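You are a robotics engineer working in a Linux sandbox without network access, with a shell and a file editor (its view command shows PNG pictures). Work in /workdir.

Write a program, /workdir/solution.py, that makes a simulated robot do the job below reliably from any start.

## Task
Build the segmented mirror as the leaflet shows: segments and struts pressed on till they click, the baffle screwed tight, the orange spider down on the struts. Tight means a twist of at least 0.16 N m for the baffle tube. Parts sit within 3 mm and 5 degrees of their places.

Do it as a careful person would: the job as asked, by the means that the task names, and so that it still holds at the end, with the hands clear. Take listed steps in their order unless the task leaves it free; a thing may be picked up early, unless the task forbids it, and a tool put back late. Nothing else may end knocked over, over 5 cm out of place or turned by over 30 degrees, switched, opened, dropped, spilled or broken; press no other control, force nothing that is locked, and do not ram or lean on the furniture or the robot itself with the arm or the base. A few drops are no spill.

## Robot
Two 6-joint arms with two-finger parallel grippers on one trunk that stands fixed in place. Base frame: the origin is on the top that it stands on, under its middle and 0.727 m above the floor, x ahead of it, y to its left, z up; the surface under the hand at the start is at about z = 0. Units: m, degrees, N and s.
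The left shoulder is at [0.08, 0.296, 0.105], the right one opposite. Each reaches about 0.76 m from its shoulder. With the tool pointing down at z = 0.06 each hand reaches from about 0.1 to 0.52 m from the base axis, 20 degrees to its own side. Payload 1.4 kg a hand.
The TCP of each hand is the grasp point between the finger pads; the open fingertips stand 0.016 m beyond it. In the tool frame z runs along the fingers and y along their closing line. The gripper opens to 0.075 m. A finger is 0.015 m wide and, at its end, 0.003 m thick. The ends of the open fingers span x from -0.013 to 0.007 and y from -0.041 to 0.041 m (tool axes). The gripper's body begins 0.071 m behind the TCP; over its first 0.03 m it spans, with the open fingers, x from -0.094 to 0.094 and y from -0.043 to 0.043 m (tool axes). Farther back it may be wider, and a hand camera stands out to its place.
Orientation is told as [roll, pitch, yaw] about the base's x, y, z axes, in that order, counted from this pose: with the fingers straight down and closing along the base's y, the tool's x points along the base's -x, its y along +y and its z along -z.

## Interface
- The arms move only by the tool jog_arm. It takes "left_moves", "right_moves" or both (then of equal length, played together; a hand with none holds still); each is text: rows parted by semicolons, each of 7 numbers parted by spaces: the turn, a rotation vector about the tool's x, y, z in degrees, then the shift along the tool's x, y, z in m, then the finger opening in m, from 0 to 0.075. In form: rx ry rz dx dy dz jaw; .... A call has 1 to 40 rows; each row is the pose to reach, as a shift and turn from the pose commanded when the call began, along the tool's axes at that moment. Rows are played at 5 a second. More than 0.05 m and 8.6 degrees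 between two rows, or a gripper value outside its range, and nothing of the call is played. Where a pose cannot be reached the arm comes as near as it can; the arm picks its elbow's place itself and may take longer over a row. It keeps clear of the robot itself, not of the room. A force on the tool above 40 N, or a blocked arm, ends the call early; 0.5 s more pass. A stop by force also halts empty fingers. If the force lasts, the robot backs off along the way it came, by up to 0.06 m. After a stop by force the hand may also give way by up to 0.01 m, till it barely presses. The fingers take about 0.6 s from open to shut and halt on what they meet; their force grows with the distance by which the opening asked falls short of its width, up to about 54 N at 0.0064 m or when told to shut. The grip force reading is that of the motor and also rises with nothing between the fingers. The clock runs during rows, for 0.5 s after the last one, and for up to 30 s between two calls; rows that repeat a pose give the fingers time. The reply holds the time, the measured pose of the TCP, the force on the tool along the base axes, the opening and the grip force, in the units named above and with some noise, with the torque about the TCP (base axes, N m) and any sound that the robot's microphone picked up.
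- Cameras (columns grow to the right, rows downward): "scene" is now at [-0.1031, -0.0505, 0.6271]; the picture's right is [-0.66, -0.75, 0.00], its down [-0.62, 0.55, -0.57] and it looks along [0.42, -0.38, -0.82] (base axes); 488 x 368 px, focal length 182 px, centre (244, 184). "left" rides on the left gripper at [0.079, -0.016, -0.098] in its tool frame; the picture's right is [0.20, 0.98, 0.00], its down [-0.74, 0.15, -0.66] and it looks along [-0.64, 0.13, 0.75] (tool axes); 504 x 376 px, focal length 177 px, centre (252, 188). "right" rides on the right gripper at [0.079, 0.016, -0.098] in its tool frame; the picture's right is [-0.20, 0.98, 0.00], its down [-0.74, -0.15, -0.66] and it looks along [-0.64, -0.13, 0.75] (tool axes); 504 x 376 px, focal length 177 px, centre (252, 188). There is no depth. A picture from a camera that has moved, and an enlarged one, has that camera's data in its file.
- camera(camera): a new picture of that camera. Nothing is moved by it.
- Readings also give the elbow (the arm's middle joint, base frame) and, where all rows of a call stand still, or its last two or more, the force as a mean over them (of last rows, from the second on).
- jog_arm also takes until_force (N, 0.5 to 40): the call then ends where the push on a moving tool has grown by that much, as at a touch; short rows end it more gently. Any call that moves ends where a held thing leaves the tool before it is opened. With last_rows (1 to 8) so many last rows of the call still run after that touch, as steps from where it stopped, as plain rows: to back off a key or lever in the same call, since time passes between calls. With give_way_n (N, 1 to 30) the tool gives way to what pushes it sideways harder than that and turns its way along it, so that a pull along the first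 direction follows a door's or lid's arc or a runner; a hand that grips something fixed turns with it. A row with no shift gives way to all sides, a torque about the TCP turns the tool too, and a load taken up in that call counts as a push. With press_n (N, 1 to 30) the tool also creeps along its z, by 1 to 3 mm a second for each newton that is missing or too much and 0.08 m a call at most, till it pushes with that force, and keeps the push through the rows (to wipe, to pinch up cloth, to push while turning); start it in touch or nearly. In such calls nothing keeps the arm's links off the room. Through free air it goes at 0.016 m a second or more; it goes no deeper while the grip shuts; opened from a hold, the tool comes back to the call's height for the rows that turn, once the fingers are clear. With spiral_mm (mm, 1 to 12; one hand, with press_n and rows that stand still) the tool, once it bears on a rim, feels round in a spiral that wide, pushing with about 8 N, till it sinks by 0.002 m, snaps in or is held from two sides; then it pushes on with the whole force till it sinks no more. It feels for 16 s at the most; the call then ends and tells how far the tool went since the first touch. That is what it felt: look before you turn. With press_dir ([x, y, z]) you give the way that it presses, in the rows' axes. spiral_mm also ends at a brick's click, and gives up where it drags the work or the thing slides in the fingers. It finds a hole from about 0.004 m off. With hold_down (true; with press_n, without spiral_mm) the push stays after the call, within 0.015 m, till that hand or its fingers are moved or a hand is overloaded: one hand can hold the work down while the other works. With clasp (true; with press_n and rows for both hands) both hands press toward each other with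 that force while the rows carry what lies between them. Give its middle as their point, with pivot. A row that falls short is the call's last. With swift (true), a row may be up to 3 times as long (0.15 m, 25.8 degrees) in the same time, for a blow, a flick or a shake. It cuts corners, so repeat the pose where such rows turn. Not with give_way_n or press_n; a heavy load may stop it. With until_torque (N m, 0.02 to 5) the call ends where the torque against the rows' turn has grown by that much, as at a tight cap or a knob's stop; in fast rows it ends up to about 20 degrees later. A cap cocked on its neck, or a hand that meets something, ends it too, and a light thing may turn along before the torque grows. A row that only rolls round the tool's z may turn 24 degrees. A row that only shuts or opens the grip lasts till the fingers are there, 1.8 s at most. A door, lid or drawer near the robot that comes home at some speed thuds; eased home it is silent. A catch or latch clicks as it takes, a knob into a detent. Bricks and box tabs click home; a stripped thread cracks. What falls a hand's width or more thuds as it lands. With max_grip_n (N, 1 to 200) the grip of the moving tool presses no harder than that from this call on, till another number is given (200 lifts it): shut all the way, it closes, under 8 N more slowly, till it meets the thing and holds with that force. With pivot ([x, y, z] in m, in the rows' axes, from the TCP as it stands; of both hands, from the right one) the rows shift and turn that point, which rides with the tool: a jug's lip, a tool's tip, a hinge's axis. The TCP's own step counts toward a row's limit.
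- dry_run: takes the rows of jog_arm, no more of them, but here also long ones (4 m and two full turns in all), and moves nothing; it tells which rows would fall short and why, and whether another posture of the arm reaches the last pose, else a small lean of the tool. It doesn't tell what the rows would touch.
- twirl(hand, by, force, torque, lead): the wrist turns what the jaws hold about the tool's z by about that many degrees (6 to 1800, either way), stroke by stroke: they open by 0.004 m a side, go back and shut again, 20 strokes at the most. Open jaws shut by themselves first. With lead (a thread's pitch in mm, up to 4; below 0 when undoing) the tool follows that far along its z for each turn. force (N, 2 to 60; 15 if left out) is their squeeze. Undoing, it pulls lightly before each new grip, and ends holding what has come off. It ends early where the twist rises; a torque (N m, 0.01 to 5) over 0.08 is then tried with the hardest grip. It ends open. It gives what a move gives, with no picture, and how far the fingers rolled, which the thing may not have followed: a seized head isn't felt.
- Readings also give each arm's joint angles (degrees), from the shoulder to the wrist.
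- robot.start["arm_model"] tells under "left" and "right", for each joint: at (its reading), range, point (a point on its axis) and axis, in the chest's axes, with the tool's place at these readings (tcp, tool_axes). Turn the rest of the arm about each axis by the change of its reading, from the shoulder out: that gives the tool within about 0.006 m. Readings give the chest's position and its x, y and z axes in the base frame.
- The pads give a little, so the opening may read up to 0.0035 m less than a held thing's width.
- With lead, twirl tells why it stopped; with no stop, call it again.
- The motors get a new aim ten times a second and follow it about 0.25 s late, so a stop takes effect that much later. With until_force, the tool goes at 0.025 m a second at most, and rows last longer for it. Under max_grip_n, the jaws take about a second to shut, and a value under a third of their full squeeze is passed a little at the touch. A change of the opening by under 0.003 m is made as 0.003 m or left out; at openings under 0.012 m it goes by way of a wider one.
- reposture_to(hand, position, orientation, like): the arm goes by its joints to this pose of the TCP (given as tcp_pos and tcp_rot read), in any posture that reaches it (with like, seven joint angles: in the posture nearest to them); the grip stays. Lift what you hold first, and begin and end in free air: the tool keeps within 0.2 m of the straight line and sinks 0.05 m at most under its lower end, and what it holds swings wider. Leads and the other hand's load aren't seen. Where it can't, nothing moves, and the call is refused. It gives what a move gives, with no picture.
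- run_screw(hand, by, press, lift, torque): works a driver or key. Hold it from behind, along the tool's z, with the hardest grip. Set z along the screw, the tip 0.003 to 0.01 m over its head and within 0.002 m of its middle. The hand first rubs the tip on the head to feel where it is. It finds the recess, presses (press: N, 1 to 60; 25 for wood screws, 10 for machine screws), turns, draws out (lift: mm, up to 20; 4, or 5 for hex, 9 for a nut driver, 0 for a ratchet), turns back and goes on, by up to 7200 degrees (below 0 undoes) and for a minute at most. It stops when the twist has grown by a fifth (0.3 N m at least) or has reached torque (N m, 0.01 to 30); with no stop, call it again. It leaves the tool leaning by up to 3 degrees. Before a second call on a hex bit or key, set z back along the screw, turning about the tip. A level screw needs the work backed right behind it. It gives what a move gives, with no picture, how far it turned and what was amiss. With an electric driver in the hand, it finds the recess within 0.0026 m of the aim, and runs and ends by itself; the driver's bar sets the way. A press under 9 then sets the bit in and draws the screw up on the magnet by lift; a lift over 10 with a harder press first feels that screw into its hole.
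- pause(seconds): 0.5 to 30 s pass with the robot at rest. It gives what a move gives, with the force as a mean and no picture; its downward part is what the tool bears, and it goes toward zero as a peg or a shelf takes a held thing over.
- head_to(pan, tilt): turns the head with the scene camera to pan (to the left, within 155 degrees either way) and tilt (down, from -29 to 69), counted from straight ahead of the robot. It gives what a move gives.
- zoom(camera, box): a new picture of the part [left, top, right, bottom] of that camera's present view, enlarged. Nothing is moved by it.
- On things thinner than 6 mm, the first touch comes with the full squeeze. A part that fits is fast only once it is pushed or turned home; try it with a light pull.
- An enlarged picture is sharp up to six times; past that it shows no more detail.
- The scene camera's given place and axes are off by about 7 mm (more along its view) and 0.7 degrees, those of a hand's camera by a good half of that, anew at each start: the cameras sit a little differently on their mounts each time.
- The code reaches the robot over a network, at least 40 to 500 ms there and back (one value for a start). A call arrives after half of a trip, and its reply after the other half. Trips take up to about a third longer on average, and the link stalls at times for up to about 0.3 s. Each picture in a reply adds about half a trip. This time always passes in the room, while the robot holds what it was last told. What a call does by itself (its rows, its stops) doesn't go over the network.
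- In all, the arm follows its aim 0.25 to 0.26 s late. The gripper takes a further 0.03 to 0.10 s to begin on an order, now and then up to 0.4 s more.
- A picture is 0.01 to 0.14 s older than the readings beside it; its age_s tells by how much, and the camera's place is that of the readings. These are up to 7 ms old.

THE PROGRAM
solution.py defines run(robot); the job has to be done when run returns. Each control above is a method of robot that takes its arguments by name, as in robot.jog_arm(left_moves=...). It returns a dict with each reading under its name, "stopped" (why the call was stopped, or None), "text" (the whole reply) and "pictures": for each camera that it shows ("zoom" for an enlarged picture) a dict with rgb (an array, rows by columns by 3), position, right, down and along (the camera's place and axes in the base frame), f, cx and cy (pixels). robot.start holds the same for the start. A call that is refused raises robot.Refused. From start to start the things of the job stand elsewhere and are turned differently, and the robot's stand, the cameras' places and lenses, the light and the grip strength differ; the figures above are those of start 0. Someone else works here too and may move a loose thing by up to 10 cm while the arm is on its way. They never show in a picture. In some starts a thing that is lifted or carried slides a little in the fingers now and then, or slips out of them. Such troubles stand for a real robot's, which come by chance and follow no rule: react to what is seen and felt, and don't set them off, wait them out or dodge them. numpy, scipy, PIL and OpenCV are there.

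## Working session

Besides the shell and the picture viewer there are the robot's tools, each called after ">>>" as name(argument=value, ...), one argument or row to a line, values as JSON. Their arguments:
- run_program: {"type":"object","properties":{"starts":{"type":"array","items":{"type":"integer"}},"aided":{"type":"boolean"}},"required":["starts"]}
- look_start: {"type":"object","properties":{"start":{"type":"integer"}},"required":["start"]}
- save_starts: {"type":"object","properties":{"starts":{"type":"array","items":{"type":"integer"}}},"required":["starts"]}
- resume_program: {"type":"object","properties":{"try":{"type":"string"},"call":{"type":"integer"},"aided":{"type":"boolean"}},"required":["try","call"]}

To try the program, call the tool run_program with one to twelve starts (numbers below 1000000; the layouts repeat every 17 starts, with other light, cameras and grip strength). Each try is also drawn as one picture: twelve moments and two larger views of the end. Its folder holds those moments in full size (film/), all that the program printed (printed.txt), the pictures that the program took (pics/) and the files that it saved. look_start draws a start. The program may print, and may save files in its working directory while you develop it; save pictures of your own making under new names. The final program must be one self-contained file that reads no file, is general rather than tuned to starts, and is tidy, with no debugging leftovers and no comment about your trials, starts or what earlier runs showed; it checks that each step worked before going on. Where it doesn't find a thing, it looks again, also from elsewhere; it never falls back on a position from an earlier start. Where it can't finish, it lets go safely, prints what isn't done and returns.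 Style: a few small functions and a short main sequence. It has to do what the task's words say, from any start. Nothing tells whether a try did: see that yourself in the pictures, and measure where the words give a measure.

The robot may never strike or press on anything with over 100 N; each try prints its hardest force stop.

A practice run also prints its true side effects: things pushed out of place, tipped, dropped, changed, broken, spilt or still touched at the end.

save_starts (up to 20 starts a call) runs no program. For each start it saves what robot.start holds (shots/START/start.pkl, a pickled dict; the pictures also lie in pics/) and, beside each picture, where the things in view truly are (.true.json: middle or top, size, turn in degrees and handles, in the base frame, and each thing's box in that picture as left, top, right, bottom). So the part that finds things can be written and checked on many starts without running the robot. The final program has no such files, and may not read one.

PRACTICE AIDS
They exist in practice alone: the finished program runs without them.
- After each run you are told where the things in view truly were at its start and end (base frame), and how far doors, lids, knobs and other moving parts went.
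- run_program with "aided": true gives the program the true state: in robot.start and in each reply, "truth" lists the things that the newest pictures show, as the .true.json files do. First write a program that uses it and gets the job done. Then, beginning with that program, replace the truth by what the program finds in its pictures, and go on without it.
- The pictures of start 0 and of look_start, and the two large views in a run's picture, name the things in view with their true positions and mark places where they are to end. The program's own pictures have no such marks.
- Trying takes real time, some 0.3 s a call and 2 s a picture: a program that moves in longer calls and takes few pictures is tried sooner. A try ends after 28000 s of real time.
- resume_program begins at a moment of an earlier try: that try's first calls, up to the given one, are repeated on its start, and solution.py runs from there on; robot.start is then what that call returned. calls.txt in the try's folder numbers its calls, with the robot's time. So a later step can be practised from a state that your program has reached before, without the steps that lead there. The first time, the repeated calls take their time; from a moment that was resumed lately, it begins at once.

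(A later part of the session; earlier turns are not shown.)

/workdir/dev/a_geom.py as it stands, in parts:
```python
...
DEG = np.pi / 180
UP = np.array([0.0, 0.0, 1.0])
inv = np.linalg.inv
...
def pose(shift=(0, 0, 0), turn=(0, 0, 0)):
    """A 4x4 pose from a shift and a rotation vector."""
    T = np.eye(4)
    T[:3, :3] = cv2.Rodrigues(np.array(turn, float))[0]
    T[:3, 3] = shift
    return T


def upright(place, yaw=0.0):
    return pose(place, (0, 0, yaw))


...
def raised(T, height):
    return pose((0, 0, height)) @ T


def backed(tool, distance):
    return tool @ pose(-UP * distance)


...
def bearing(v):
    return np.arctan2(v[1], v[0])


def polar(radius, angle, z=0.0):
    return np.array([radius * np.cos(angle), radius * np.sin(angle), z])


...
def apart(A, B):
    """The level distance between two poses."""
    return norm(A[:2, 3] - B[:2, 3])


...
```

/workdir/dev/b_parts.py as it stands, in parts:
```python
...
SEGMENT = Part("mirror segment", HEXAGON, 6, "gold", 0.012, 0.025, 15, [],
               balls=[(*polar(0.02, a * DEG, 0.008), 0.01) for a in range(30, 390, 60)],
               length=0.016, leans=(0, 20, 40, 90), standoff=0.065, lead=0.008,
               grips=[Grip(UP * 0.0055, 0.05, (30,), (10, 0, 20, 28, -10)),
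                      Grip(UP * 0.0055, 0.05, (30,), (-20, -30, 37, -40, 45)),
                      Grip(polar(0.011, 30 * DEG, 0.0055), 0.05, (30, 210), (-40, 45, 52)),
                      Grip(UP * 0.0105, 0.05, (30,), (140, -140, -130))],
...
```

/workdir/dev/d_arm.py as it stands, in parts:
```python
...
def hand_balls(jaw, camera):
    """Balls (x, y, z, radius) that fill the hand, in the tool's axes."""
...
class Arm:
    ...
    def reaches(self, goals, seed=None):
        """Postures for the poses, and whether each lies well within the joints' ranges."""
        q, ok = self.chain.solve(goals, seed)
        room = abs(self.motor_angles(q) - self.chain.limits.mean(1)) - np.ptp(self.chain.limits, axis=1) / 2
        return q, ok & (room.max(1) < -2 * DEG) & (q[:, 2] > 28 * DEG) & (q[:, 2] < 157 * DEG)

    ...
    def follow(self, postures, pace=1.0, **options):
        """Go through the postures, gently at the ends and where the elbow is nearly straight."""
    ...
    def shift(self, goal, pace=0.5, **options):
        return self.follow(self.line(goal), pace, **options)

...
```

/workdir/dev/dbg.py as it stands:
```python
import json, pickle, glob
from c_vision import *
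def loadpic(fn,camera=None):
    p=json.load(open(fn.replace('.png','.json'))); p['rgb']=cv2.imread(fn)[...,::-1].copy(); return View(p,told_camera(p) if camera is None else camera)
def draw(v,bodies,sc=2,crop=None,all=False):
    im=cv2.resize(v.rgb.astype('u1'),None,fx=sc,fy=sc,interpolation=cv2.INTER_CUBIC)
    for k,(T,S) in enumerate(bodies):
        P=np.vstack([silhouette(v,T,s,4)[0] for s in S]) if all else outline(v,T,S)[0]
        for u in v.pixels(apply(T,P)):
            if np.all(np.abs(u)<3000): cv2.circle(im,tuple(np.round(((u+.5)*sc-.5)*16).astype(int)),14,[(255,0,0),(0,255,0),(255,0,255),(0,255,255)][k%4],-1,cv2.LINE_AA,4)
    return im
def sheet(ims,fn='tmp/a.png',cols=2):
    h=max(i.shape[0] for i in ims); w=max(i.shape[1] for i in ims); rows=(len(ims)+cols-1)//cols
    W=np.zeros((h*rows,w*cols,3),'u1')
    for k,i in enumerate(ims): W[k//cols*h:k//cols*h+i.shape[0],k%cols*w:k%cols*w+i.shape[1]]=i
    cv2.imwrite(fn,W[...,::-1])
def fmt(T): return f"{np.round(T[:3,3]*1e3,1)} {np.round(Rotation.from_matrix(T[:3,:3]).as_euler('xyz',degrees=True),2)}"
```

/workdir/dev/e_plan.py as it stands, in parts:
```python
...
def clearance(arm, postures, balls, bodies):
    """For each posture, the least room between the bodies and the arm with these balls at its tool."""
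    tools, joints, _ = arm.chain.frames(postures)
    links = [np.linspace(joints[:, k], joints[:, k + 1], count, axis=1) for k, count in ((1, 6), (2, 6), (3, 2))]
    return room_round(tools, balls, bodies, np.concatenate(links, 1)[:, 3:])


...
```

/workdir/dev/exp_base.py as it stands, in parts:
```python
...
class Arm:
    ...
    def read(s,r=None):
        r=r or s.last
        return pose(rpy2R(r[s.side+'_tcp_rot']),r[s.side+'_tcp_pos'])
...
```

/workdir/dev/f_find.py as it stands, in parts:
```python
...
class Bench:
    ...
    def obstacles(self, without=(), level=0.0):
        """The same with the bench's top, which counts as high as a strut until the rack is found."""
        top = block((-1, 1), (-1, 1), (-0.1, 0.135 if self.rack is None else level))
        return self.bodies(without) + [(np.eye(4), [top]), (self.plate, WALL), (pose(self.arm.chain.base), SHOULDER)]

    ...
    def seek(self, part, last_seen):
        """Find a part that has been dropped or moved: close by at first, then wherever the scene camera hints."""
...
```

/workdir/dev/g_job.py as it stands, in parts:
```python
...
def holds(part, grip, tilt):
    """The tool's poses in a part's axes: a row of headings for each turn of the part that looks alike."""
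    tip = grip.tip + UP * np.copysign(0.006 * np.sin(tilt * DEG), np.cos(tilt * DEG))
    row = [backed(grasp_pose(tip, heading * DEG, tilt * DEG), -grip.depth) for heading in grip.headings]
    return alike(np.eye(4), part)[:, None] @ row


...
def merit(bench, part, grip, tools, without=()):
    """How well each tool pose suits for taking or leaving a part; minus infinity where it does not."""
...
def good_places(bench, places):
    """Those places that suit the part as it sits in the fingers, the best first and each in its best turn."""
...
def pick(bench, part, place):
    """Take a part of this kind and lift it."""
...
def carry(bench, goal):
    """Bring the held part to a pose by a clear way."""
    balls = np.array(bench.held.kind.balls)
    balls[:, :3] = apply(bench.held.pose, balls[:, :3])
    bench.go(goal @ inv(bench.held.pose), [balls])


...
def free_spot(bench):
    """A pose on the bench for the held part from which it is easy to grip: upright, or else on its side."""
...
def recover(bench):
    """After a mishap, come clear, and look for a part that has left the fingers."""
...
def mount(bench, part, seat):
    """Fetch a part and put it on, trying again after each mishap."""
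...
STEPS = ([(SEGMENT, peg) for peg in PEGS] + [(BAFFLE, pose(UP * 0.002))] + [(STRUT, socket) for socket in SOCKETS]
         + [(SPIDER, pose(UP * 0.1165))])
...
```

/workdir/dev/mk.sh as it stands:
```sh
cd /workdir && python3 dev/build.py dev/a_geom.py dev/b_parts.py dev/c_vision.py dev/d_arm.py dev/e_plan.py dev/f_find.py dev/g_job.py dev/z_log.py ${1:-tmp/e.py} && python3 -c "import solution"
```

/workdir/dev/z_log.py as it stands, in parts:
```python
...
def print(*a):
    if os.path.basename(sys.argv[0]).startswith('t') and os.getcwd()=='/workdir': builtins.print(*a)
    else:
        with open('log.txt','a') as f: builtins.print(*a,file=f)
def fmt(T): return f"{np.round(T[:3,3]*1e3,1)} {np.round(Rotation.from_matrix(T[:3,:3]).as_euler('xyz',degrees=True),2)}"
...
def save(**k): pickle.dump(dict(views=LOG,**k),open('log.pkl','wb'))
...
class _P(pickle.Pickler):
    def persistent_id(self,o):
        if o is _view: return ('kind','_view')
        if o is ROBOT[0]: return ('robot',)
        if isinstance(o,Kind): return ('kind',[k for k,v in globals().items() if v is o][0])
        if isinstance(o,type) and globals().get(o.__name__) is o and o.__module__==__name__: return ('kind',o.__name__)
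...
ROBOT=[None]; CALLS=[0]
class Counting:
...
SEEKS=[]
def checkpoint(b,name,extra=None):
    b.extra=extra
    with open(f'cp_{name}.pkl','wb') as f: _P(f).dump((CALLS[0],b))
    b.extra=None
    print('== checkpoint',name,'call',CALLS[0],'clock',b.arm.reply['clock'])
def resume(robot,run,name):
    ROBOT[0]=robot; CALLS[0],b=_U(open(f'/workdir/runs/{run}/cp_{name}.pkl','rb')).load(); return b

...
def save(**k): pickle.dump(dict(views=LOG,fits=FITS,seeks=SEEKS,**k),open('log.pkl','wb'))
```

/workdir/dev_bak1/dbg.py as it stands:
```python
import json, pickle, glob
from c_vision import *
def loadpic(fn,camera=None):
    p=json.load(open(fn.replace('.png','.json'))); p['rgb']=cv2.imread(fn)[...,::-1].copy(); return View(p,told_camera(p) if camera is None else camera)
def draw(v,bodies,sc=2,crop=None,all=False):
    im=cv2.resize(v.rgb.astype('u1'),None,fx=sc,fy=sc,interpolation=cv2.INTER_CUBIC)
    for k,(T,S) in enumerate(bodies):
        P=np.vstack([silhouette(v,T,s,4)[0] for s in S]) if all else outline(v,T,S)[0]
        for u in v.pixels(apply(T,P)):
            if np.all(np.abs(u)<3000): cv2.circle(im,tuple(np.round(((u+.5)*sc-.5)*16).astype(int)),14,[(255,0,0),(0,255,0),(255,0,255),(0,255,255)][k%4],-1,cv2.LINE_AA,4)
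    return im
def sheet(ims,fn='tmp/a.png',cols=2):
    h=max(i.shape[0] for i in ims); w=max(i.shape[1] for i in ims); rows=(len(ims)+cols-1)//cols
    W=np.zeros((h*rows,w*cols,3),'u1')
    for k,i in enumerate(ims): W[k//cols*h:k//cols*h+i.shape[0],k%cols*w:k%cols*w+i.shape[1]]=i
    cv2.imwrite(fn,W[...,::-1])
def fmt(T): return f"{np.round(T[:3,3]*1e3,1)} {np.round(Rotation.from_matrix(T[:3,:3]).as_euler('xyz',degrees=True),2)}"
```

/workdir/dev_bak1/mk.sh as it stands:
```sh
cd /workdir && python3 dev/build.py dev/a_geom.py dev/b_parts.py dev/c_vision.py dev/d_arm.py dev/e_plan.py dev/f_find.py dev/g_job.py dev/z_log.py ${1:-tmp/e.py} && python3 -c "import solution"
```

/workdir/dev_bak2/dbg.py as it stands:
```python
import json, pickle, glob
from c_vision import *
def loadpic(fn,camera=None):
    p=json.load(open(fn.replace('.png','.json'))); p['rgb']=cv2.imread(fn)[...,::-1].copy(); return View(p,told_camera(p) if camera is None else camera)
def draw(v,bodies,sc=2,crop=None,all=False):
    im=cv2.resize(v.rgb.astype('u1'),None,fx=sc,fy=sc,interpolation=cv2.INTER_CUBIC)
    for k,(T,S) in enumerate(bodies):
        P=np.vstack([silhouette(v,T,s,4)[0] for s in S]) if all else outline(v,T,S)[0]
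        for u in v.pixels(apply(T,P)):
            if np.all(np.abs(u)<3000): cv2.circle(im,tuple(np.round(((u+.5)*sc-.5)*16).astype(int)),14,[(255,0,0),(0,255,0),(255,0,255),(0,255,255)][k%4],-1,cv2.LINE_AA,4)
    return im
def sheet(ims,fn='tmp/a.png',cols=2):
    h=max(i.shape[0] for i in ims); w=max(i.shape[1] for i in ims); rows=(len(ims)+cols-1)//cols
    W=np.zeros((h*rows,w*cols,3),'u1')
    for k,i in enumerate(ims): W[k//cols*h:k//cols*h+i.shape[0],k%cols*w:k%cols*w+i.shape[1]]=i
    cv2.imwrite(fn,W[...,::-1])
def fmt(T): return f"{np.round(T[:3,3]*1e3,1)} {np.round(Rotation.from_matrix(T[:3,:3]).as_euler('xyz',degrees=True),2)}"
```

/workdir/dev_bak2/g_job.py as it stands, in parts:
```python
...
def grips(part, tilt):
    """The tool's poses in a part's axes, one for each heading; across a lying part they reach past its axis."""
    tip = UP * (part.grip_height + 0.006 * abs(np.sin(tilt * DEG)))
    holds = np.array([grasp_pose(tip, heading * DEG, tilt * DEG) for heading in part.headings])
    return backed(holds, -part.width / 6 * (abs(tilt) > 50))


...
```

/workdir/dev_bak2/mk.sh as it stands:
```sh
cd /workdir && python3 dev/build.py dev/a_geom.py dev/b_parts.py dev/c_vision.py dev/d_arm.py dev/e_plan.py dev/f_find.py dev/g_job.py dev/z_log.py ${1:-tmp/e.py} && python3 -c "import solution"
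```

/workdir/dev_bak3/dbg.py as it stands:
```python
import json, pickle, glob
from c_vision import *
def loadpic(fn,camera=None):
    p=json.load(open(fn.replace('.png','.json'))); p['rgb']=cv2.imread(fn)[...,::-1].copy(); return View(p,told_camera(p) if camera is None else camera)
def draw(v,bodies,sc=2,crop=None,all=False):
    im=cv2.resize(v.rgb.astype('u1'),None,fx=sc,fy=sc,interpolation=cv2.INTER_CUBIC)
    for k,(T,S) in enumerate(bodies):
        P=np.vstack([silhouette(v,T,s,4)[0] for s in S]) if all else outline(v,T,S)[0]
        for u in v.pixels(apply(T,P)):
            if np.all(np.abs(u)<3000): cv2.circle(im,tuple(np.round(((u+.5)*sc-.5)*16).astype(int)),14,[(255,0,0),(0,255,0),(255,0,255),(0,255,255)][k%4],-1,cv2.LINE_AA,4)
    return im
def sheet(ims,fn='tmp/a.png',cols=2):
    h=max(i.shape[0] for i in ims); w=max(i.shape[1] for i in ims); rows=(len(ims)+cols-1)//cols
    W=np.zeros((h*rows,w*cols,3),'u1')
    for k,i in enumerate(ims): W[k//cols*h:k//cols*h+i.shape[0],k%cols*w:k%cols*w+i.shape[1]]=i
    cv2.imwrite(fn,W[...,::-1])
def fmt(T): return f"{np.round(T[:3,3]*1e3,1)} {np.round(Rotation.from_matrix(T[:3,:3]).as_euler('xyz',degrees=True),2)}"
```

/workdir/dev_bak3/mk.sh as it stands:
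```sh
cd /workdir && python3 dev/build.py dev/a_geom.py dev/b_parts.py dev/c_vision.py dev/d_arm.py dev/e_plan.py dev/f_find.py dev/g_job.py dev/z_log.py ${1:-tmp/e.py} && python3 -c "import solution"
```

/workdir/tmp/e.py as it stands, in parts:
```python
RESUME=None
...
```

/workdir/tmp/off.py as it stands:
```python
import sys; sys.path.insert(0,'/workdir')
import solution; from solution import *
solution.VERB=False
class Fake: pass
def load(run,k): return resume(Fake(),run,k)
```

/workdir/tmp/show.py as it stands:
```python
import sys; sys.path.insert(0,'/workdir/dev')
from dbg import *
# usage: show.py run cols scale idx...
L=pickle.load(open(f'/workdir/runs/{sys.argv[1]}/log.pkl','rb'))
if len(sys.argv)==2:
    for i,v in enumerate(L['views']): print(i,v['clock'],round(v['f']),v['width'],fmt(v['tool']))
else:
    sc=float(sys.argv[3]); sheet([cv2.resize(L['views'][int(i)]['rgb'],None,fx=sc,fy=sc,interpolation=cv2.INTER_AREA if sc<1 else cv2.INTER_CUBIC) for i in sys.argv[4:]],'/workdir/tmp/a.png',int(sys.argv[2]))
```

View /workdir/runs/027_start33/film/11_360s.png

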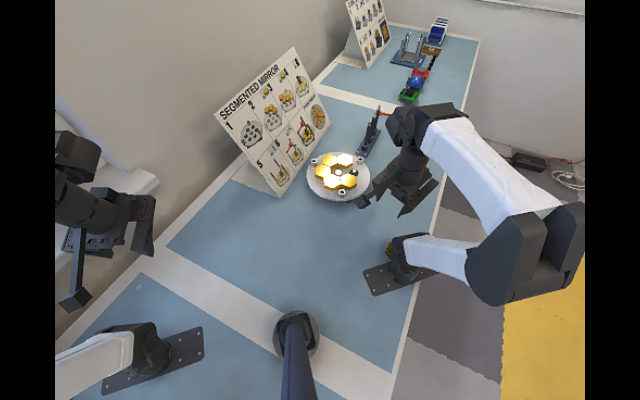

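```bash
cd /workdir && sed -i 's/(30, 210), (-40, 45, 52))/(30, 210), (-40, -45, 45, 52))/' dev/b_parts.py && cat > tmp/e_x.py <<'E'
def run(robot):
    global VERB; VERB=False
    robot=ROBOT[0]=Counting(robot); b=resume(robot,'027_start33','seek1')
    try:
        b.seek(SEGMENT,pose((0.205,-0.315,0)))
        mount(b,*STEPS[5]); checkpoint(b,6)
    except Trouble as t: print('FAILED',t)
    finally: save()
E
sh dev/mk.sh tmp/e_x.py
```

```text
(no output)
```

>>> resume_program(
  try="027_start33",
  call=213,
  aided=true,
)

```text
start 33: the program ran to its end; ended at 380 s after 23 calls; force stops 0; side effects: none; picture: runs/032_start33/film.png
truly, at the start (base frame, m): secondary mirror spider middle [0.618, -0.625, 0.014], turned 81.0 degrees; mirror segment middle [0.376, -0.415, 0.008], turned -8.0 degrees; mirror segment middle [0.318, -0.064, 0.008], turned 23.0 degrees; mirror segment middle [0.25, -0.171, 0.008], turned -63.0 degrees; mirror segment middle [0.259, 0.02, 0.008], turned -104.0 degrees; mirror segment middle [0.204, -0.319, 0.008], turned 156.0 degrees; mirror segment middle [0.105, -0.1, 0.008], turned -158.0 degrees; baffle tube middle [0.395, -0.517, 0.028], turned -86.0 degrees; carbon strut middle [0.513, -0.4, 0.069], turned -45.0 degrees; carbon strut middle [0.548, -0.435, 0.069], turned -45.0 degrees; carbon strut middle [0.583, -0.47, 0.069], turned -45.0 degrees
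truly, at the end (base frame, m): secondary mirror spider middle [0.618, -0.625, 0.014], turned 81.0 degrees; mirror segment middle [0.373, -0.218, 0.04], turned 75.0 degrees; mirror segment middle [0.46, -0.241, 0.04], turned 15.0 degrees; mirror segment middle [0.447, -0.291, 0.04], turned -105.0 degrees; mirror segment middle [0.424, -0.204, 0.04], turned -165.0 degrees; mirror segment middle [0.114, -0.31, 0.008], turned 164.0 degrees; mirror segment middle [0.36, -0.268, 0.04], turned -165.0 degrees; carbon strut middle [0.513, -0.4, 0.069], turned -45.0 degrees; carbon strut middle [0.548, -0.435, 0.069], turned -45.0 degrees; carbon strut middle [0.583, -0.47, 0.069], turned -45.0 degrees; leaflet middle [0.611, -0.124, 0.133], turned -43.0 degrees
```

```bash
cd /workdir && cut -c1-260 runs/032_start33/log.txt | uniq | tail -30; python3 tmp/show.py 032_start33 3 1.0
```

```text
== checkpoint seek1 call 220 clock 349.2
    fallen [ 111.2 -428.4   28.8] [ 30.5   18.06 175.52] 0.13 13 False
    fallen [ 110.9 -431.8   22.9] [  3.1   14.1  170.68] 0.18 18 False
    fallen [ 125.4 -299.6   29.8] [-153.88   78.78   36.87] 0.18 26 False
    fallen [ 114.9 -308.8    8.1] [ 0.94  0.91 44.32] 0.8 89 False
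    fallen [ 114.9 -308.8    8.2] [ 0.37  2.2  44.34] 0.83 92 False
    fallen [ 114.9 -308.8    8.1] [ 0.84  0.17 44.22] 0.83 92 False
no mirror segment can be gripped; trying again
FAILED the mirror segment could not be put onTraceback (most recent call last):
  File "/workdir/tmp/show.py", line 8, in <module>
    sc=float(sys.argv[3]); sheet([cv2.resize(L['views'][int(i)]['rgb'],None,fx=sc,fy=sc,interpolation=cv2.INTER_AREA if sc<1 else cv2.INTER_CUBIC) for i in sys.argv[4:]],'/workdir/tmp/a.png',int(sys.argv[2]))
                           ~~~~~^^^^^^^^^^^^^^^^^^^^^^^^^^^^^^^^^^^^^^^^^^^^^^^^^^^^^^^^^^^^^^^^^^^^^^^^^^^^^^^^^^^^^^^^^^^^^^^^^^^^^^^^^^^^^^^^^^^^^^^^^^^^^^^^^^^^^^^^^^^^^^^^^^^^^^^^^^^^^^^^^^^^^^^^^^^^^^^^
  File "/workdir/dev/dbg.py", line 13, in sheet
    h=max(i.shape[0] for i in ims); w=max(i.shape[1] for i in ims); rows=(len(ims)+cols-1)//cols
ValueError: max() iterable argument is empty
```

```bash
cd /workdir && cat > tmp/t_foot.py <<'E'
import sys; sys.path.insert(0,'/workdir/tmp')
from off import *
b=load('027_start33','seek1'); arm=b.arm
T=upright((0.1149,-0.3088,0),44.3*DEG); print(arm.chain.base)
grip=SEGMENT.grips[2]
balls = np.vstack([hand_balls(grip.width + spare, arm.mount[:3, 3]) for spare in (-0.002, 0.014)])
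obs=b.obstacles((),-0.006)
for tilt in (-40,-45,-50):
  for tool in (T@holds(SEGMENT,grip,tilt)).reshape(-1,4,4):
    stages=[backed(tool,s*0.065) for s in (0,.2,.5,1)]+[raised(tool,0.033)]
    q,ok=arm.reaches(stages)
    if ok[0]:
        C=np.array([clearance(arm,q,balls,[o]) for o in obs])
        print(tilt,ok.astype(int),np.round(np.degrees(q[0])),np.round(C.min(0)*1e3),C.argmin(0),len(obs))
E
python3 tmp/t_foot.py
```

```text
[ 0.0601 -0.2999  0.    ]
-40 [1 1 1 1 1] [ 56.   8. 145.  66. 102. -14.] [-29. -26. -20.  -7. -37.] [14 14 14 14 14] 15
-40 [1 1 1 1 1] [-83.   1. 152.  65.  76.  18.] [-50. -47. -42. -36. -56.] [14 14 14 14 14] 15
-40 [1 1 1 1 1] [118.  -4. 157.  66. 100. -12.] [-64. -64. -63. -60. -75.] [14 14 14 14 14] 15
-40 [1 1 1 1 1] [-35.  10. 142.  67.  83.   8.] [-23. -20. -10.   6. -32.] [14 14 14 14 14] 15
-40 [1 1 1 1 1] [  8.  11. 141.  68.  94.  -5.] [-17. -14.  -4.  12. -26.] [14 14 14 14 14] 15
-40 [1 1 1 1 1] [-86.   5. 148.  66.  77.  15.] [-36. -34. -31. -18. -43.] [14 14 14 14 14] 15
-40 [1 1 1 1 1] [ 53.   3. 150.  65. 103. -16.] [-42. -39. -36. -26. -48.] [14 14 14 14 14] 15
-40 [1 1 1 1 1] [-37.  14. 137.  69.  84.   7.] [ -5.   2.  11.  27. -11.] [14 14 14 14 14] 15
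-40 [1 1 1 1 1] [  8.  15. 136.  69.  94.  -5.] [ 1.  8. 18. 22. -4.] [14 14 14  5 14] 15
-45 [1 1 1 1 1] [ 57.  14. 143.  67. 102. -13.] [-27. -26. -18.  -2. -37.] [14 14 14 14 14] 15
-45 [1 1 1 1 1] [-84.   8. 151.  64.  75.  15.] [-48. -44. -40. -32. -54.] [14 14 14 14 14] 15
-45 [1 1 1 1 1] [119.   4. 156.  64. 100. -11.] [-61. -59. -59. -55. -72.] [14 14 14 14 14] 15
-45 [1 1 1 1 1] [-36.  16. 140.  68.  83.   7.] [-22. -19.  -8.  11. -32.] [14 14 14 14 14] 15
-45 [1 1 1 1 1] [  8.  17. 139.  69.  95.  -5.] [-17. -12.  -1.  17. -26.] [14 14 14 14 14] 15
-45 [1 1 1 1 1] [-87.  12. 146.  66.  77.  13.] [-34. -32. -29. -13. -43.] [14 14 14 14 14] 15
-45 [1 1 1 1 1] [ 55.  10. 148.  65. 104. -14.] [-39. -38. -35. -21. -46.] [14 14 14 14 14] 15
-45 [1 1 1 1 1] [-37.  20. 135.  70.  84.   6.] [ -4.   3.  14.  33. -10.] [14 14 14 14 14] 15
-45 [1 1 1 0 1] [  9.  20. 134.  71.  94.  -4.] [-13.  -4.   9.  16.  -4.] [ 5  5  5  5 14] 15
-50 [1 1 1 1 1] [ 58.  20. 141.  68. 103. -11.] [-26. -26. -16.   2. -37.] [14 14 14 14 14] 15
-50 [1 1 1 1 1] [-85.  15. 149.  64.  75.  13.] [-46. -42. -39. -28. -52.] [14 14 14 14 14] 15
-50 [1 1 1 1 1] [120.  12. 154.  63. 101.  -9.] [-58. -56. -55. -50. -68.] [14 14 14 14 14] 15
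-50 [1 1 1 1 1] [-36.  22. 138.  70.  83.   6.] [-21. -17.  -5.  16. -32.] [14 14 14 14 14] 15
-50 [1 1 1 1 1] [  8.  23. 137.  70.  95.  -4.] [-17. -11.  -9.  11. -25.] [14 14  5  5 14] 15
-50 [1 1 1 1 1] [-88.  18. 144.  67.  76.  12.] [-32. -31. -26.  -9. -42.] [14 14 14 14 14] 15
-50 [1 1 1 1 1] [ 55.  17. 146.  66. 104. -12.] [-37. -36. -33. -17. -46.] [14 14 14 14 14] 15
-50 [1 1 1 0 1] [-37.  25. 133.  72.  84.   5.] [ -4.   4.  17.  37. -10.] [14 14 14 14 14] 15
-50 [1 1 1 0 1] [  9.  26. 131.  73.  94.  -4.] [-18. -21. -10.   8.  -4.] [ 5  5  5  5 14] 15
```

```bash
cd /workdir && grep checkpoint runs/027_start33/log.txt runs/023_start13/log.txt | head -30; cat tmp/e_drop.py; cat > tmp/e_x.py <<'E'
def forced(b,part,gi,tilt,pickthing):
    grip=part.grips[gi]; thing=pickthing([t for t in b.loose if t.kind is part])
    tools=holds(part,grip,tilt); s=merit(b,part,grip,thing.pose@tools,[thing.pose]); print('forced',fmt(thing.pose),s.max())
    return thing,grip,tools.reshape(-1,4,4)[s.argmax()]
def run(robot):
    global VERB,choose; VERB=False
    robot=ROBOT[0]=Counting(robot); b=resume(robot,'027_start33',2); _choose=choose
    base=pose(b.arm.chain.base)
    try:
        for k,(gi,tilt,f) in enumerate(((2,-40,lambda ts:min(ts,key=lambda t:apart(t.pose,base))),(2,52,lambda ts:max(ts,key=lambda t:apart(t.pose,base))),(2,-45,lambda ts:min(ts,key=lambda t:apart(t.pose,base))))):
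            def choose(*a):
                global choose; choose=_choose
                return forced(b,SEGMENT,gi,tilt,f)
            mount(b,*STEPS[2+k]); checkpoint(b,3+k)
    except Trouble as t: print('FAILED',t)
    finally: save()
E
sh dev/mk.sh tmp/e_x.py
```

```text
runs/027_start33/log.txt:== checkpoint 0 call 33 clock 41.3
runs/027_start33/log.txt:== checkpoint 1 call 65 clock 126.3
runs/027_start33/log.txt:== checkpoint 2 call 98 clock 170.7
runs/027_start33/log.txt:== checkpoint 3 call 140 clock 226.6
runs/027_start33/log.txt:== checkpoint 4 call 175 clock 275.1
runs/027_start33/log.txt:== checkpoint 5 call 204 clock 315.7
runs/027_start33/log.txt:== checkpoint seek1 call 213 clock 334.7
runs/023_start13/log.txt:== checkpoint 0 call 34 clock 34.5
runs/023_start13/log.txt:== checkpoint seek1 call 43 clock 69.0
runs/023_start13/log.txt:== checkpoint 1 call 75 clock 113.3
runs/023_start13/log.txt:== checkpoint 2 call 113 clock 154.6
runs/023_start13/log.txt:== checkpoint 3 call 145 clock 190.3
runs/023_start13/log.txt:== checkpoint 4 call 180 clock 230.2
runs/023_start13/log.txt:== checkpoint 5 call 219 clock 271.7
runs/023_start13/log.txt:== checkpoint 6 call 286 clock 349.4
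runs/023_start13/log.txt:== checkpoint 7 call 358 clock 502.0
runs/023_start13/log.txt:== checkpoint 8 call 404 clock 552.5
runs/023_start13/log.txt:== checkpoint 9 call 447 clock 600.0
runs/023_start13/log.txt:== checkpoint 10 call 487 clock 640.7
runs/023_start13/log.txt:== checkpoint 11 call 525 clock 686.1
def drop(b,part,seat,where,tilt=0):
    pick(b,part,b.plate@seat); arm=b.arm
    if where is None: P=raised(free_spot(b),0.035)
    else:
        rad=bearing(arm.chain.base-b.plate[:3,3])+where[1]*DEG
        P=best_turn(b,[upright(b.plate[:3,3]*(1,1,0)+polar(where[0],rad,where[2]),a*DEG) for a in (0,20,40)])
    carry(b,P)
    if tilt: arm.shift(arm.tool@pose(turn=(0,tilt*DEG,0)))
    print('#### drop',part.name,fmt(arm.tool@b.held.pose))
    arm.grip(0.07); recover(b)
    print('#### truth',[(t['centre'],t['yaw'],t['tilt']) for t in SEEKS[-1][3] if part.name.split()[-1] in t['name']])
    print('#### found',fmt(inv(b.skew)@b.loose[-1].pose@pose(UP*part.length/2)),b.loose[-1].kind.name)
def run(robot):
    global VERB; VERB=False
    robot=ROBOT[0]=Counting(robot); b=None
    try:
        b=Bench(robot)
        b.find_backplate(); b.calibrate()
        b.survey({FULL_RACK:1,SEGMENT:6,BAFFLE:1,SPIDER:1}); truth_check(b)
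        for k,(part,seat,where,tilt) in enumerate([(SEGMENT,PEGS[0],(0.112,70,0.07),0),(SEGMENT,PEGS[1],(0.04,0,0.08),0),(STRUT,SOCKETS[0],None,12),(BAFFLE,STEPS[6][1],None,35),(STRUT,SOCKETS[1],None,-12)]):
            checkpoint(b,k)
            try:
                drop(b,part,seat,where,tilt)
                if any(t.views for t in b.loose): mount(b,part,seat)
            except Trouble as t:
                print('FAILED',t)
                if b.held: let_go(b)
    finally:
        save(error=b.arm and b.arm.error,mount=b.arm and b.arm.mount,plate=b.plate)
```

>>> resume_program(
  try="027_start33",
  call=98,
  aided=true,
)

```text
start 33: the program ran to its end; ended at 389 s after 147 calls; force stops 0; side effects: none; picture: runs/033_start33/film.png
truly, at the start (base frame, m): secondary mirror spider middle [0.618, -0.625, 0.014], turned 81.0 degrees; mirror segment middle [0.376, -0.415, 0.008], turned -8.0 degrees; mirror segment middle [0.318, -0.064, 0.008], turned 23.0 degrees; mirror segment middle [0.25, -0.171, 0.008], turned -63.0 degrees; mirror segment middle [0.259, 0.02, 0.008], turned -104.0 degrees; mirror segment middle [0.204, -0.319, 0.008], turned 156.0 degrees; mirror segment middle [0.105, -0.1, 0.008], turned -158.0 degrees; baffle tube middle [0.395, -0.517, 0.028], turned -86.0 degrees; carbon strut middle [0.513, -0.4, 0.069], turned -45.0 degrees; carbon strut middle [0.548, -0.435, 0.069], turned -45.0 degrees; carbon strut middle [0.583, -0.47, 0.069], turned -45.0 degrees
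truly, at the end (base frame, m): secondary mirror spider middle [0.618, -0.625, 0.014], turned 81.0 degrees; mirror segment middle [0.36, -0.268, 0.04], turned 15.0 degrees; mirror segment middle [0.46, -0.241, 0.04], turned 15.0 degrees; mirror segment middle [0.447, -0.291, 0.04], turned -105.0 degrees; mirror segment middle [0.424, -0.204, 0.04], turned -165.0 degrees; mirror segment middle [0.114, -0.309, 0.008], turned 165.0 degrees; mirror segment middle [0.373, -0.218, 0.04], turned -165.0 degrees; baffle tube middle [0.395, -0.517, 0.028], turned -86.0 degrees; carbon strut middle [0.513, -0.4, 0.069], turned -45.0 degrees; carbon strut middle [0.548, -0.435, 0.069], turned -45.0 degrees; carbon strut middle [0.583, -0.47, 0.069], turned -45.0 degrees; leaflet middle [0.611, -0.124, 0.133], turned -43.0 degrees
```

```bash
cd /workdir && grep -vE "lower|plate|press" runs/033_start33/log.txt | cut -c1-260 | uniq | tail -70
```

```text
forced [ 205.2 -315.6    0. ] [-0.1  -0.04 36.56] 0.5978274774950298
    locate [ 4.7 20.7  0. ] [ 0.1   0.04 -0.06] 0.0 0 0.01
== checkpoint seek1 call 107 clock 186.6
    fallen [  96.1 -415.8   27.9] [16.73 34.33 50.84] 0.17 20 False
    fallen [  95.  -413.8   27.7] [ 8.17 12.12 45.5 ] 0.2 23 False
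    fallen [ 124.9 -300.    27.5] [27.38 79.33 40.12] 0.18 26 False
    fallen [ 115.3 -308.3    8. ] [ 0.35  0.45 45.31] 0.85 95 False
    fallen [ 115.3 -308.3    8. ] [ 0.37  0.2  45.36] 0.85 95 False
    fallen [ 115.3 -308.3    8. ] [ 0.32  0.57 45.31] 0.86 96 False
the mirror segment was not where it had been; trying again
  choose mirror segment [257.4  23.9   0.1] [-0.04 -0.08 16.12] tilt 10 score 1.07
    locate [0.3 3.4 7.1] [ 0.04  0.08 -0.27] 0.97 131 0.96
    locate [-0.2 -0.2  0.4] [0.   0.   0.18] 0.96 129 0.96
    held 0 [ 0.2  0.1 -0. ] [-1.11 -0.11 -0.01] 0.96 135 [130, 122, 110, 103] 
    held 0 [0.  0.  0.1] [-0.51 -0.08  0.  ] 0.82 94 [78, 74, 67, 66] 
    held 0 [ 0.  -0.   0.1] [-0.25 -0.04 -0.15] 0.84 90 [76, 75, 67, 66] 
    held 0 [-0.1 -0.   0. ] [-0.25 -0.04 -0.03] 0.88 99 [88, 87, 78, 74] 
   . 251.5 tool [ 421.4 -198.3   50.9] [ -1.43  -9.76 -14.64] F [ 1.1  1.3 18.8] w 0.0493 56.9 ['heard: snap']
== checkpoint 3 call 152 clock 257.5
forced [ 378.8 -409.4    0. ] [ 0.06 -0.19 -7.67] 0.493236790026939
    locate [-2.5 -3.7 -1.6] [-0.06  0.18 -0.46] 0.96 132 0.95
    locate [0.6 2.  0.3] [ 0.   0.  -0.3] 0.95 120 0.94
    held 3 [ 0.5 -0.2 -0.4] [ 0.5   1.45 -0.45] 0.84 114 [68, 70, 63, 76] SLID
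  put_down [ 417.2 -429.9    0. ] [  0.   0. -20.]
    held 1 [ 0.   0.  -0.1] [-0.14 -0.08  0.06] 0.90 122 [95, 110, 99, 78] 
  choose mirror segment [103.8 -98.    0.2] [-0.1   0.1  22.16] tilt 10 score 1.04
    locate [1.  4.4 5.8] [ 0.1  -0.1  -0.18] 0.92 123 0.95
    locate [ 0.4 -0.3 -0.2] [-0.    0.   -0.04] 0.95 126 0.96
    held 0 [ 0.8  1.  -0.6] [-1.38 -0.13 -0.26] 0.91 130 [117, 116, 104, 114] 
    held 1 [ 0.2  0.1 -0.1] [-0.4  -0.07 -0.19] 0.88 99 [83, 87, 78, 72] 
    held 1 [-0.  -0.   0.2] [-0.24 -0.03 -0.03] 0.88 96 [81, 85, 76, 72] 
    held 1 [-0.1 -0.   0. ] [-0.1  -0.02  0.08] 0.90 100 [87, 90, 81, 72] 
   . 338.8 tool [ 371.7 -214.5   50.8] [-1.66 -9.89 45.02] F [-0.5  0.6 16.5] w 0.0493 56.8 ['heard: snap']
== checkpoint 4 call 213 clock 344.4
forced [ 115.2 -308.3    0. ] [ 0.    0.   45.31] -inf
a pose is out of reach; trying again
  choose mirror segment [ 418.1 -431.5   -0.9] [  0.     0.   -20.36] tilt 10 score 0.99
    locate [2.3 0.2 1. ] [0.   0.   0.29] 0.92 121 0.83
    locate [-0.3  1.5 -0.1] [0.   0.   0.32] 0.89 118 0.95
    held 0 [ 0.7 -0.1 -0.3] [ 0.56 -0.01 -0.02] 0.90 127 [113, 113, 102, 92] 
    held 0 [ 0. -0.  0.] [-0.04 -0.01  0.06] 0.89 73 [65, 65, 58, 49] 
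    held 1 [ 0.1  0.1 -0.2] [ 0.26 -0.05 -0.05] 0.83 86 [69, 71, 64, 61] 
    held 0 [-0.1 -0.1  0.2] [-0.1  -0.01 -0.  ] 0.94 106 [99, 96, 86, 78] 
   . 383.4 tool [ 358.9 -264.    50.6] [ 0.5  -9.73 45.79] F [-4.4 -1.1 13.2] w 0.0493 57.3 ['heard: snap']
== checkpoint 5 call 245 clock 389.0
```

```bash
cd /workdir && for f in runs/019_start*/log.txt runs/021_start*/log.txt runs/02[3-7]_start*/log.txt; do n=$(grep -c "LOST" $f); s=$(grep -cE "^    held.*SLID" $f); echo -n "$(basename $(dirname $f)):$n/$s  "; done; echo; grep -A9 "LOST" runs/019_start*/log.txt runs/021_start*/log.txt runs/02[3-7]_start*/log.txt | grep -E "LOST|choose" | cut -c1-170 | head -40
```

```text
019_start0:1/0  019_start13:0/0  019_start2:0/1  019_start3:0/0  019_start5:0/0  019_start6:0/0  021_start10:0/1  021_start11:0/1  021_start12:0/1  021_start13:0/4  021_start14:0/0  021_start3:0/3  021_start4:1/0  021_start5:0/0  021_start6:0/0  021_start7:1/1  021_start8:0/1  021_start9:0/0  023_start0:0/0  023_start10:0/0  023_start11:0/1  023_start12:0/1  023_start13:0/0  023_start9:1/0  024_start14:0/0  024_start4:0/0  024_start5:0/0  024_start6:0/0  024_start7:0/0  024_start8:0/0  025_start1:0/3  025_start15:0/1  025_start16:0/0  025_start2:0/0  025_start3:0/1  026_start12:0/2  026_start14:1/0  026_start4:0/0  026_start5:0/0  026_start6:0/0  026_start7:0/0  027_start22:0/0  027_start24:0/2  027_start29:1/3  027_start33:0/1  027_start38:0/3  027_start5:0/2  
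runs/019_start0/log.txt:      LOST at [ 396.4 -165.4  109.7] [  2.5  -10.33 -15.21] [{'name': 'mirror segment', 'centre': [-0.014, -0.18, 0.008], 'size': [0.05, 0.058, 0.
runs/019_start0/log.txt-  choose mirror segment [ -18.6 -180.4   -2. ] [-0.14  0.1  -1.35] tilt 0 score 0.87
runs/021_start4/log.txt:      LOST at [315.9 -82.   53.9] [ -0.76   0.4  -56.54] [{'name': 'mirror segment', 'centre': [0.447, -0.291, 0.04], 'size': [0.05, 0.058, 0.016]
runs/021_start4/log.txt-  choose mirror segment [282.3 -69.9   0.4] [-0.5  -0.49  8.11] tilt 10 score 1.27
runs/021_start7/log.txt:      LOST at [ 419.  -259.6   31.5] [-0.77 -0.87 19.04] [{'name': 'baffle tube', 'centre': [0.422, -0.243, 0.061], 'size': [0.034, 0.034, 0.056],
runs/023_start9/log.txt:      LOST at [327.5 425.5  30.9] [-0.05  0.09  0.59] 0.0
runs/023_start9/log.txt-  choose mirror segment [328.8 427.   -0.8] [0.   0.   1.53] tilt 10 score 1.29
runs/026_start14/log.txt:      LOST at [ 449.8 -261.8  183. ] [-2.57 -0.54 43.91] 0.0
runs/026_start14/log.txt-  choose spider [ 552.2 -296.8   18.5] [16.57  9.82 85.7 ] tilt 40 score 0.99
runs/027_start29/log.txt:      LOST at [ 250.1 -275.1   32.3] [-0.02 -0.14 36.68] 0.0
runs/027_start29/log.txt-  choose mirror segment [ 252.3 -278.    -0. ] [  0.     0.   -79.21] tilt 0 score 0.62
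```

```bash
cd /workdir && grep checkpoint runs/027_start22/log.txt | head -12
cat > tmp/e_drop.py <<'E'
def drop(b,part,seat,where,tilt=0):
    pick(b,part,b.plate@seat); arm=b.arm
    if where is None: P=raised(free_spot(b),0.035)
    else:
        rad=bearing(arm.chain.base-b.plate[:3,3])+where[1]*DEG
        P=good_places(b,[upright(b.plate[:3,3]*(1,1,0)+polar(where[0],rad,where[2]),a*DEG) for a in (0,20,40)])[0]
    carry(b,P)
    if tilt: arm.shift(arm.tool@pose(turn=(0,tilt*DEG,0)))
    print('#### drop',part.name,fmt(arm.tool@b.held.pose))
    arm.grip(0.07); recover(b)
    print('#### truth',[(t['centre'],t['yaw'],t['tilt']) for t in SEEKS[-1][3] if part.name.split()[-1] in t['name']])
    print('#### found',fmt(inv(b.skew)@b.loose[-1].pose@pose(UP*part.length/2)),b.loose[-1].kind.name)
def run(robot):
    global VERB; VERB=False
    robot=ROBOT[0]=Counting(robot); b=resume(robot,*RESUME)
    try:
        for k,where,tilt in CASES:
            part,seat=STEPS[k]
            others=[t for t in b.loose if t.kind is part]
            drop(b,part,seat,where,tilt); checkpoint(b,f'd{k}')
            hidden=[t for t in others if t in b.loose and not t.views]
            for t in hidden: t.kind=copy.copy(part)
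            try: mount(b,part,seat)
            finally:
                for t in hidden: t.kind=part
            checkpoint(b,k+1)
    except Trouble as t: print('FAILED',t)
    finally: save()
E
cat tmp/e_drop.py > tmp/e_x.py; echo "RESUME=('027_start22',1); CASES=[(1,(0.112,70,0.07),0),(2,(0.112,-60,0.07),0)]" >> tmp/e_x.py
python3 - <<'E'
s=open('/workdir/dev/z_log.py').read()
s=s.replace("if isinstance(o,Kind): return ('kind',[k for k,v in globals().items() if v is o][0])","if isinstance(o,Kind): return ('kind',[k for k,v in globals().items() if isinstance(v,Kind) and k.isupper() and v.name==o.name][0])")
open('/workdir/dev/z_log.py','w').write(s)
E
sh dev/mk.sh tmp/e_x.py
```

```text
== checkpoint 0 call 35 clock 36.3
== checkpoint 1 call 75 clock 116.8
== checkpoint 2 call 102 clock 154.4
== checkpoint 3 call 139 clock 200.1
== checkpoint 4 call 174 clock 243.0
== checkpoint 5 call 205 clock 281.6
== checkpoint 6 call 255 clock 356.8
== checkpoint 7 call 320 clock 521.8
== checkpoint 8 call 362 clock 573.1
== checkpoint 9 call 402 clock 624.6
== checkpoint 10 call 452 clock 682.5
== checkpoint 11 call 492 clock 731.4
```

>>> resume_program(
  try="027_start22",
  call=75,
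  aided=true,
)

```text
start 22: the program ran to its end; ended at 965 s after 541 calls; force stops 0; side effects: none; picture: runs/034_start22/film.png
truly, at the start (base frame, m): secondary mirror spider middle [0.596, 0.358, 0.014], turned 98.0 degrees; mirror segment middle [0.103, 0.162, 0.008], turned -139.0 degrees; mirror segment middle [0.425, 0.162, 0.008], turned -42.0 degrees; mirror segment middle [0.298, -0.048, 0.008], turned 104.0 degrees; mirror segment middle [0.23, 0.198, 0.008], turned 28.0 degrees; mirror segment middle [0.34, 0.103, 0.008], turned -43.0 degrees; mirror segment middle [0.258, 0.045, 0.008], turned 154.0 degrees; baffle tube middle [0.392, 0.516, 0.028], turned -89.0 degrees; carbon strut middle [0.47, 0.442, 0.069], turned 45.0 degrees; carbon strut middle [0.506, 0.477, 0.069], turned 45.0 degrees; carbon strut middle [0.541, 0.513, 0.069], turned 45.0 degrees; leaflet middle [0.224, 0.578, 0.133], turned 48.0 degrees
truly, at the end (base frame, m): secondary mirror spider middle [0.596, 0.358, 0.014], turned 98.0 degrees; mirror segment middle [0.103, 0.162, 0.008], turned -139.0 degrees; mirror segment middle [0.455, 0.214, 0.008], turned -92.0 degrees; mirror segment middle [0.312, 0.39, 0.04], turned 45.0 degrees; mirror segment middle [0.23, 0.198, 0.008], turned 28.0 degrees; mirror segment middle [0.34, 0.103, 0.008], turned -43.0 degrees; mirror segment middle [0.362, 0.376, 0.04], turned -135.0 degrees; baffle tube middle [0.392, 0.516, 0.028], turned -89.0 degrees; carbon strut middle [0.47, 0.442, 0.069], turned 45.0 degrees; coil shield middle [-0.085, -0.184, 0.01], turned 45.0 degrees; leaflet middle [0.223, 0.579, 0.133], turned 47.0 degrees
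```

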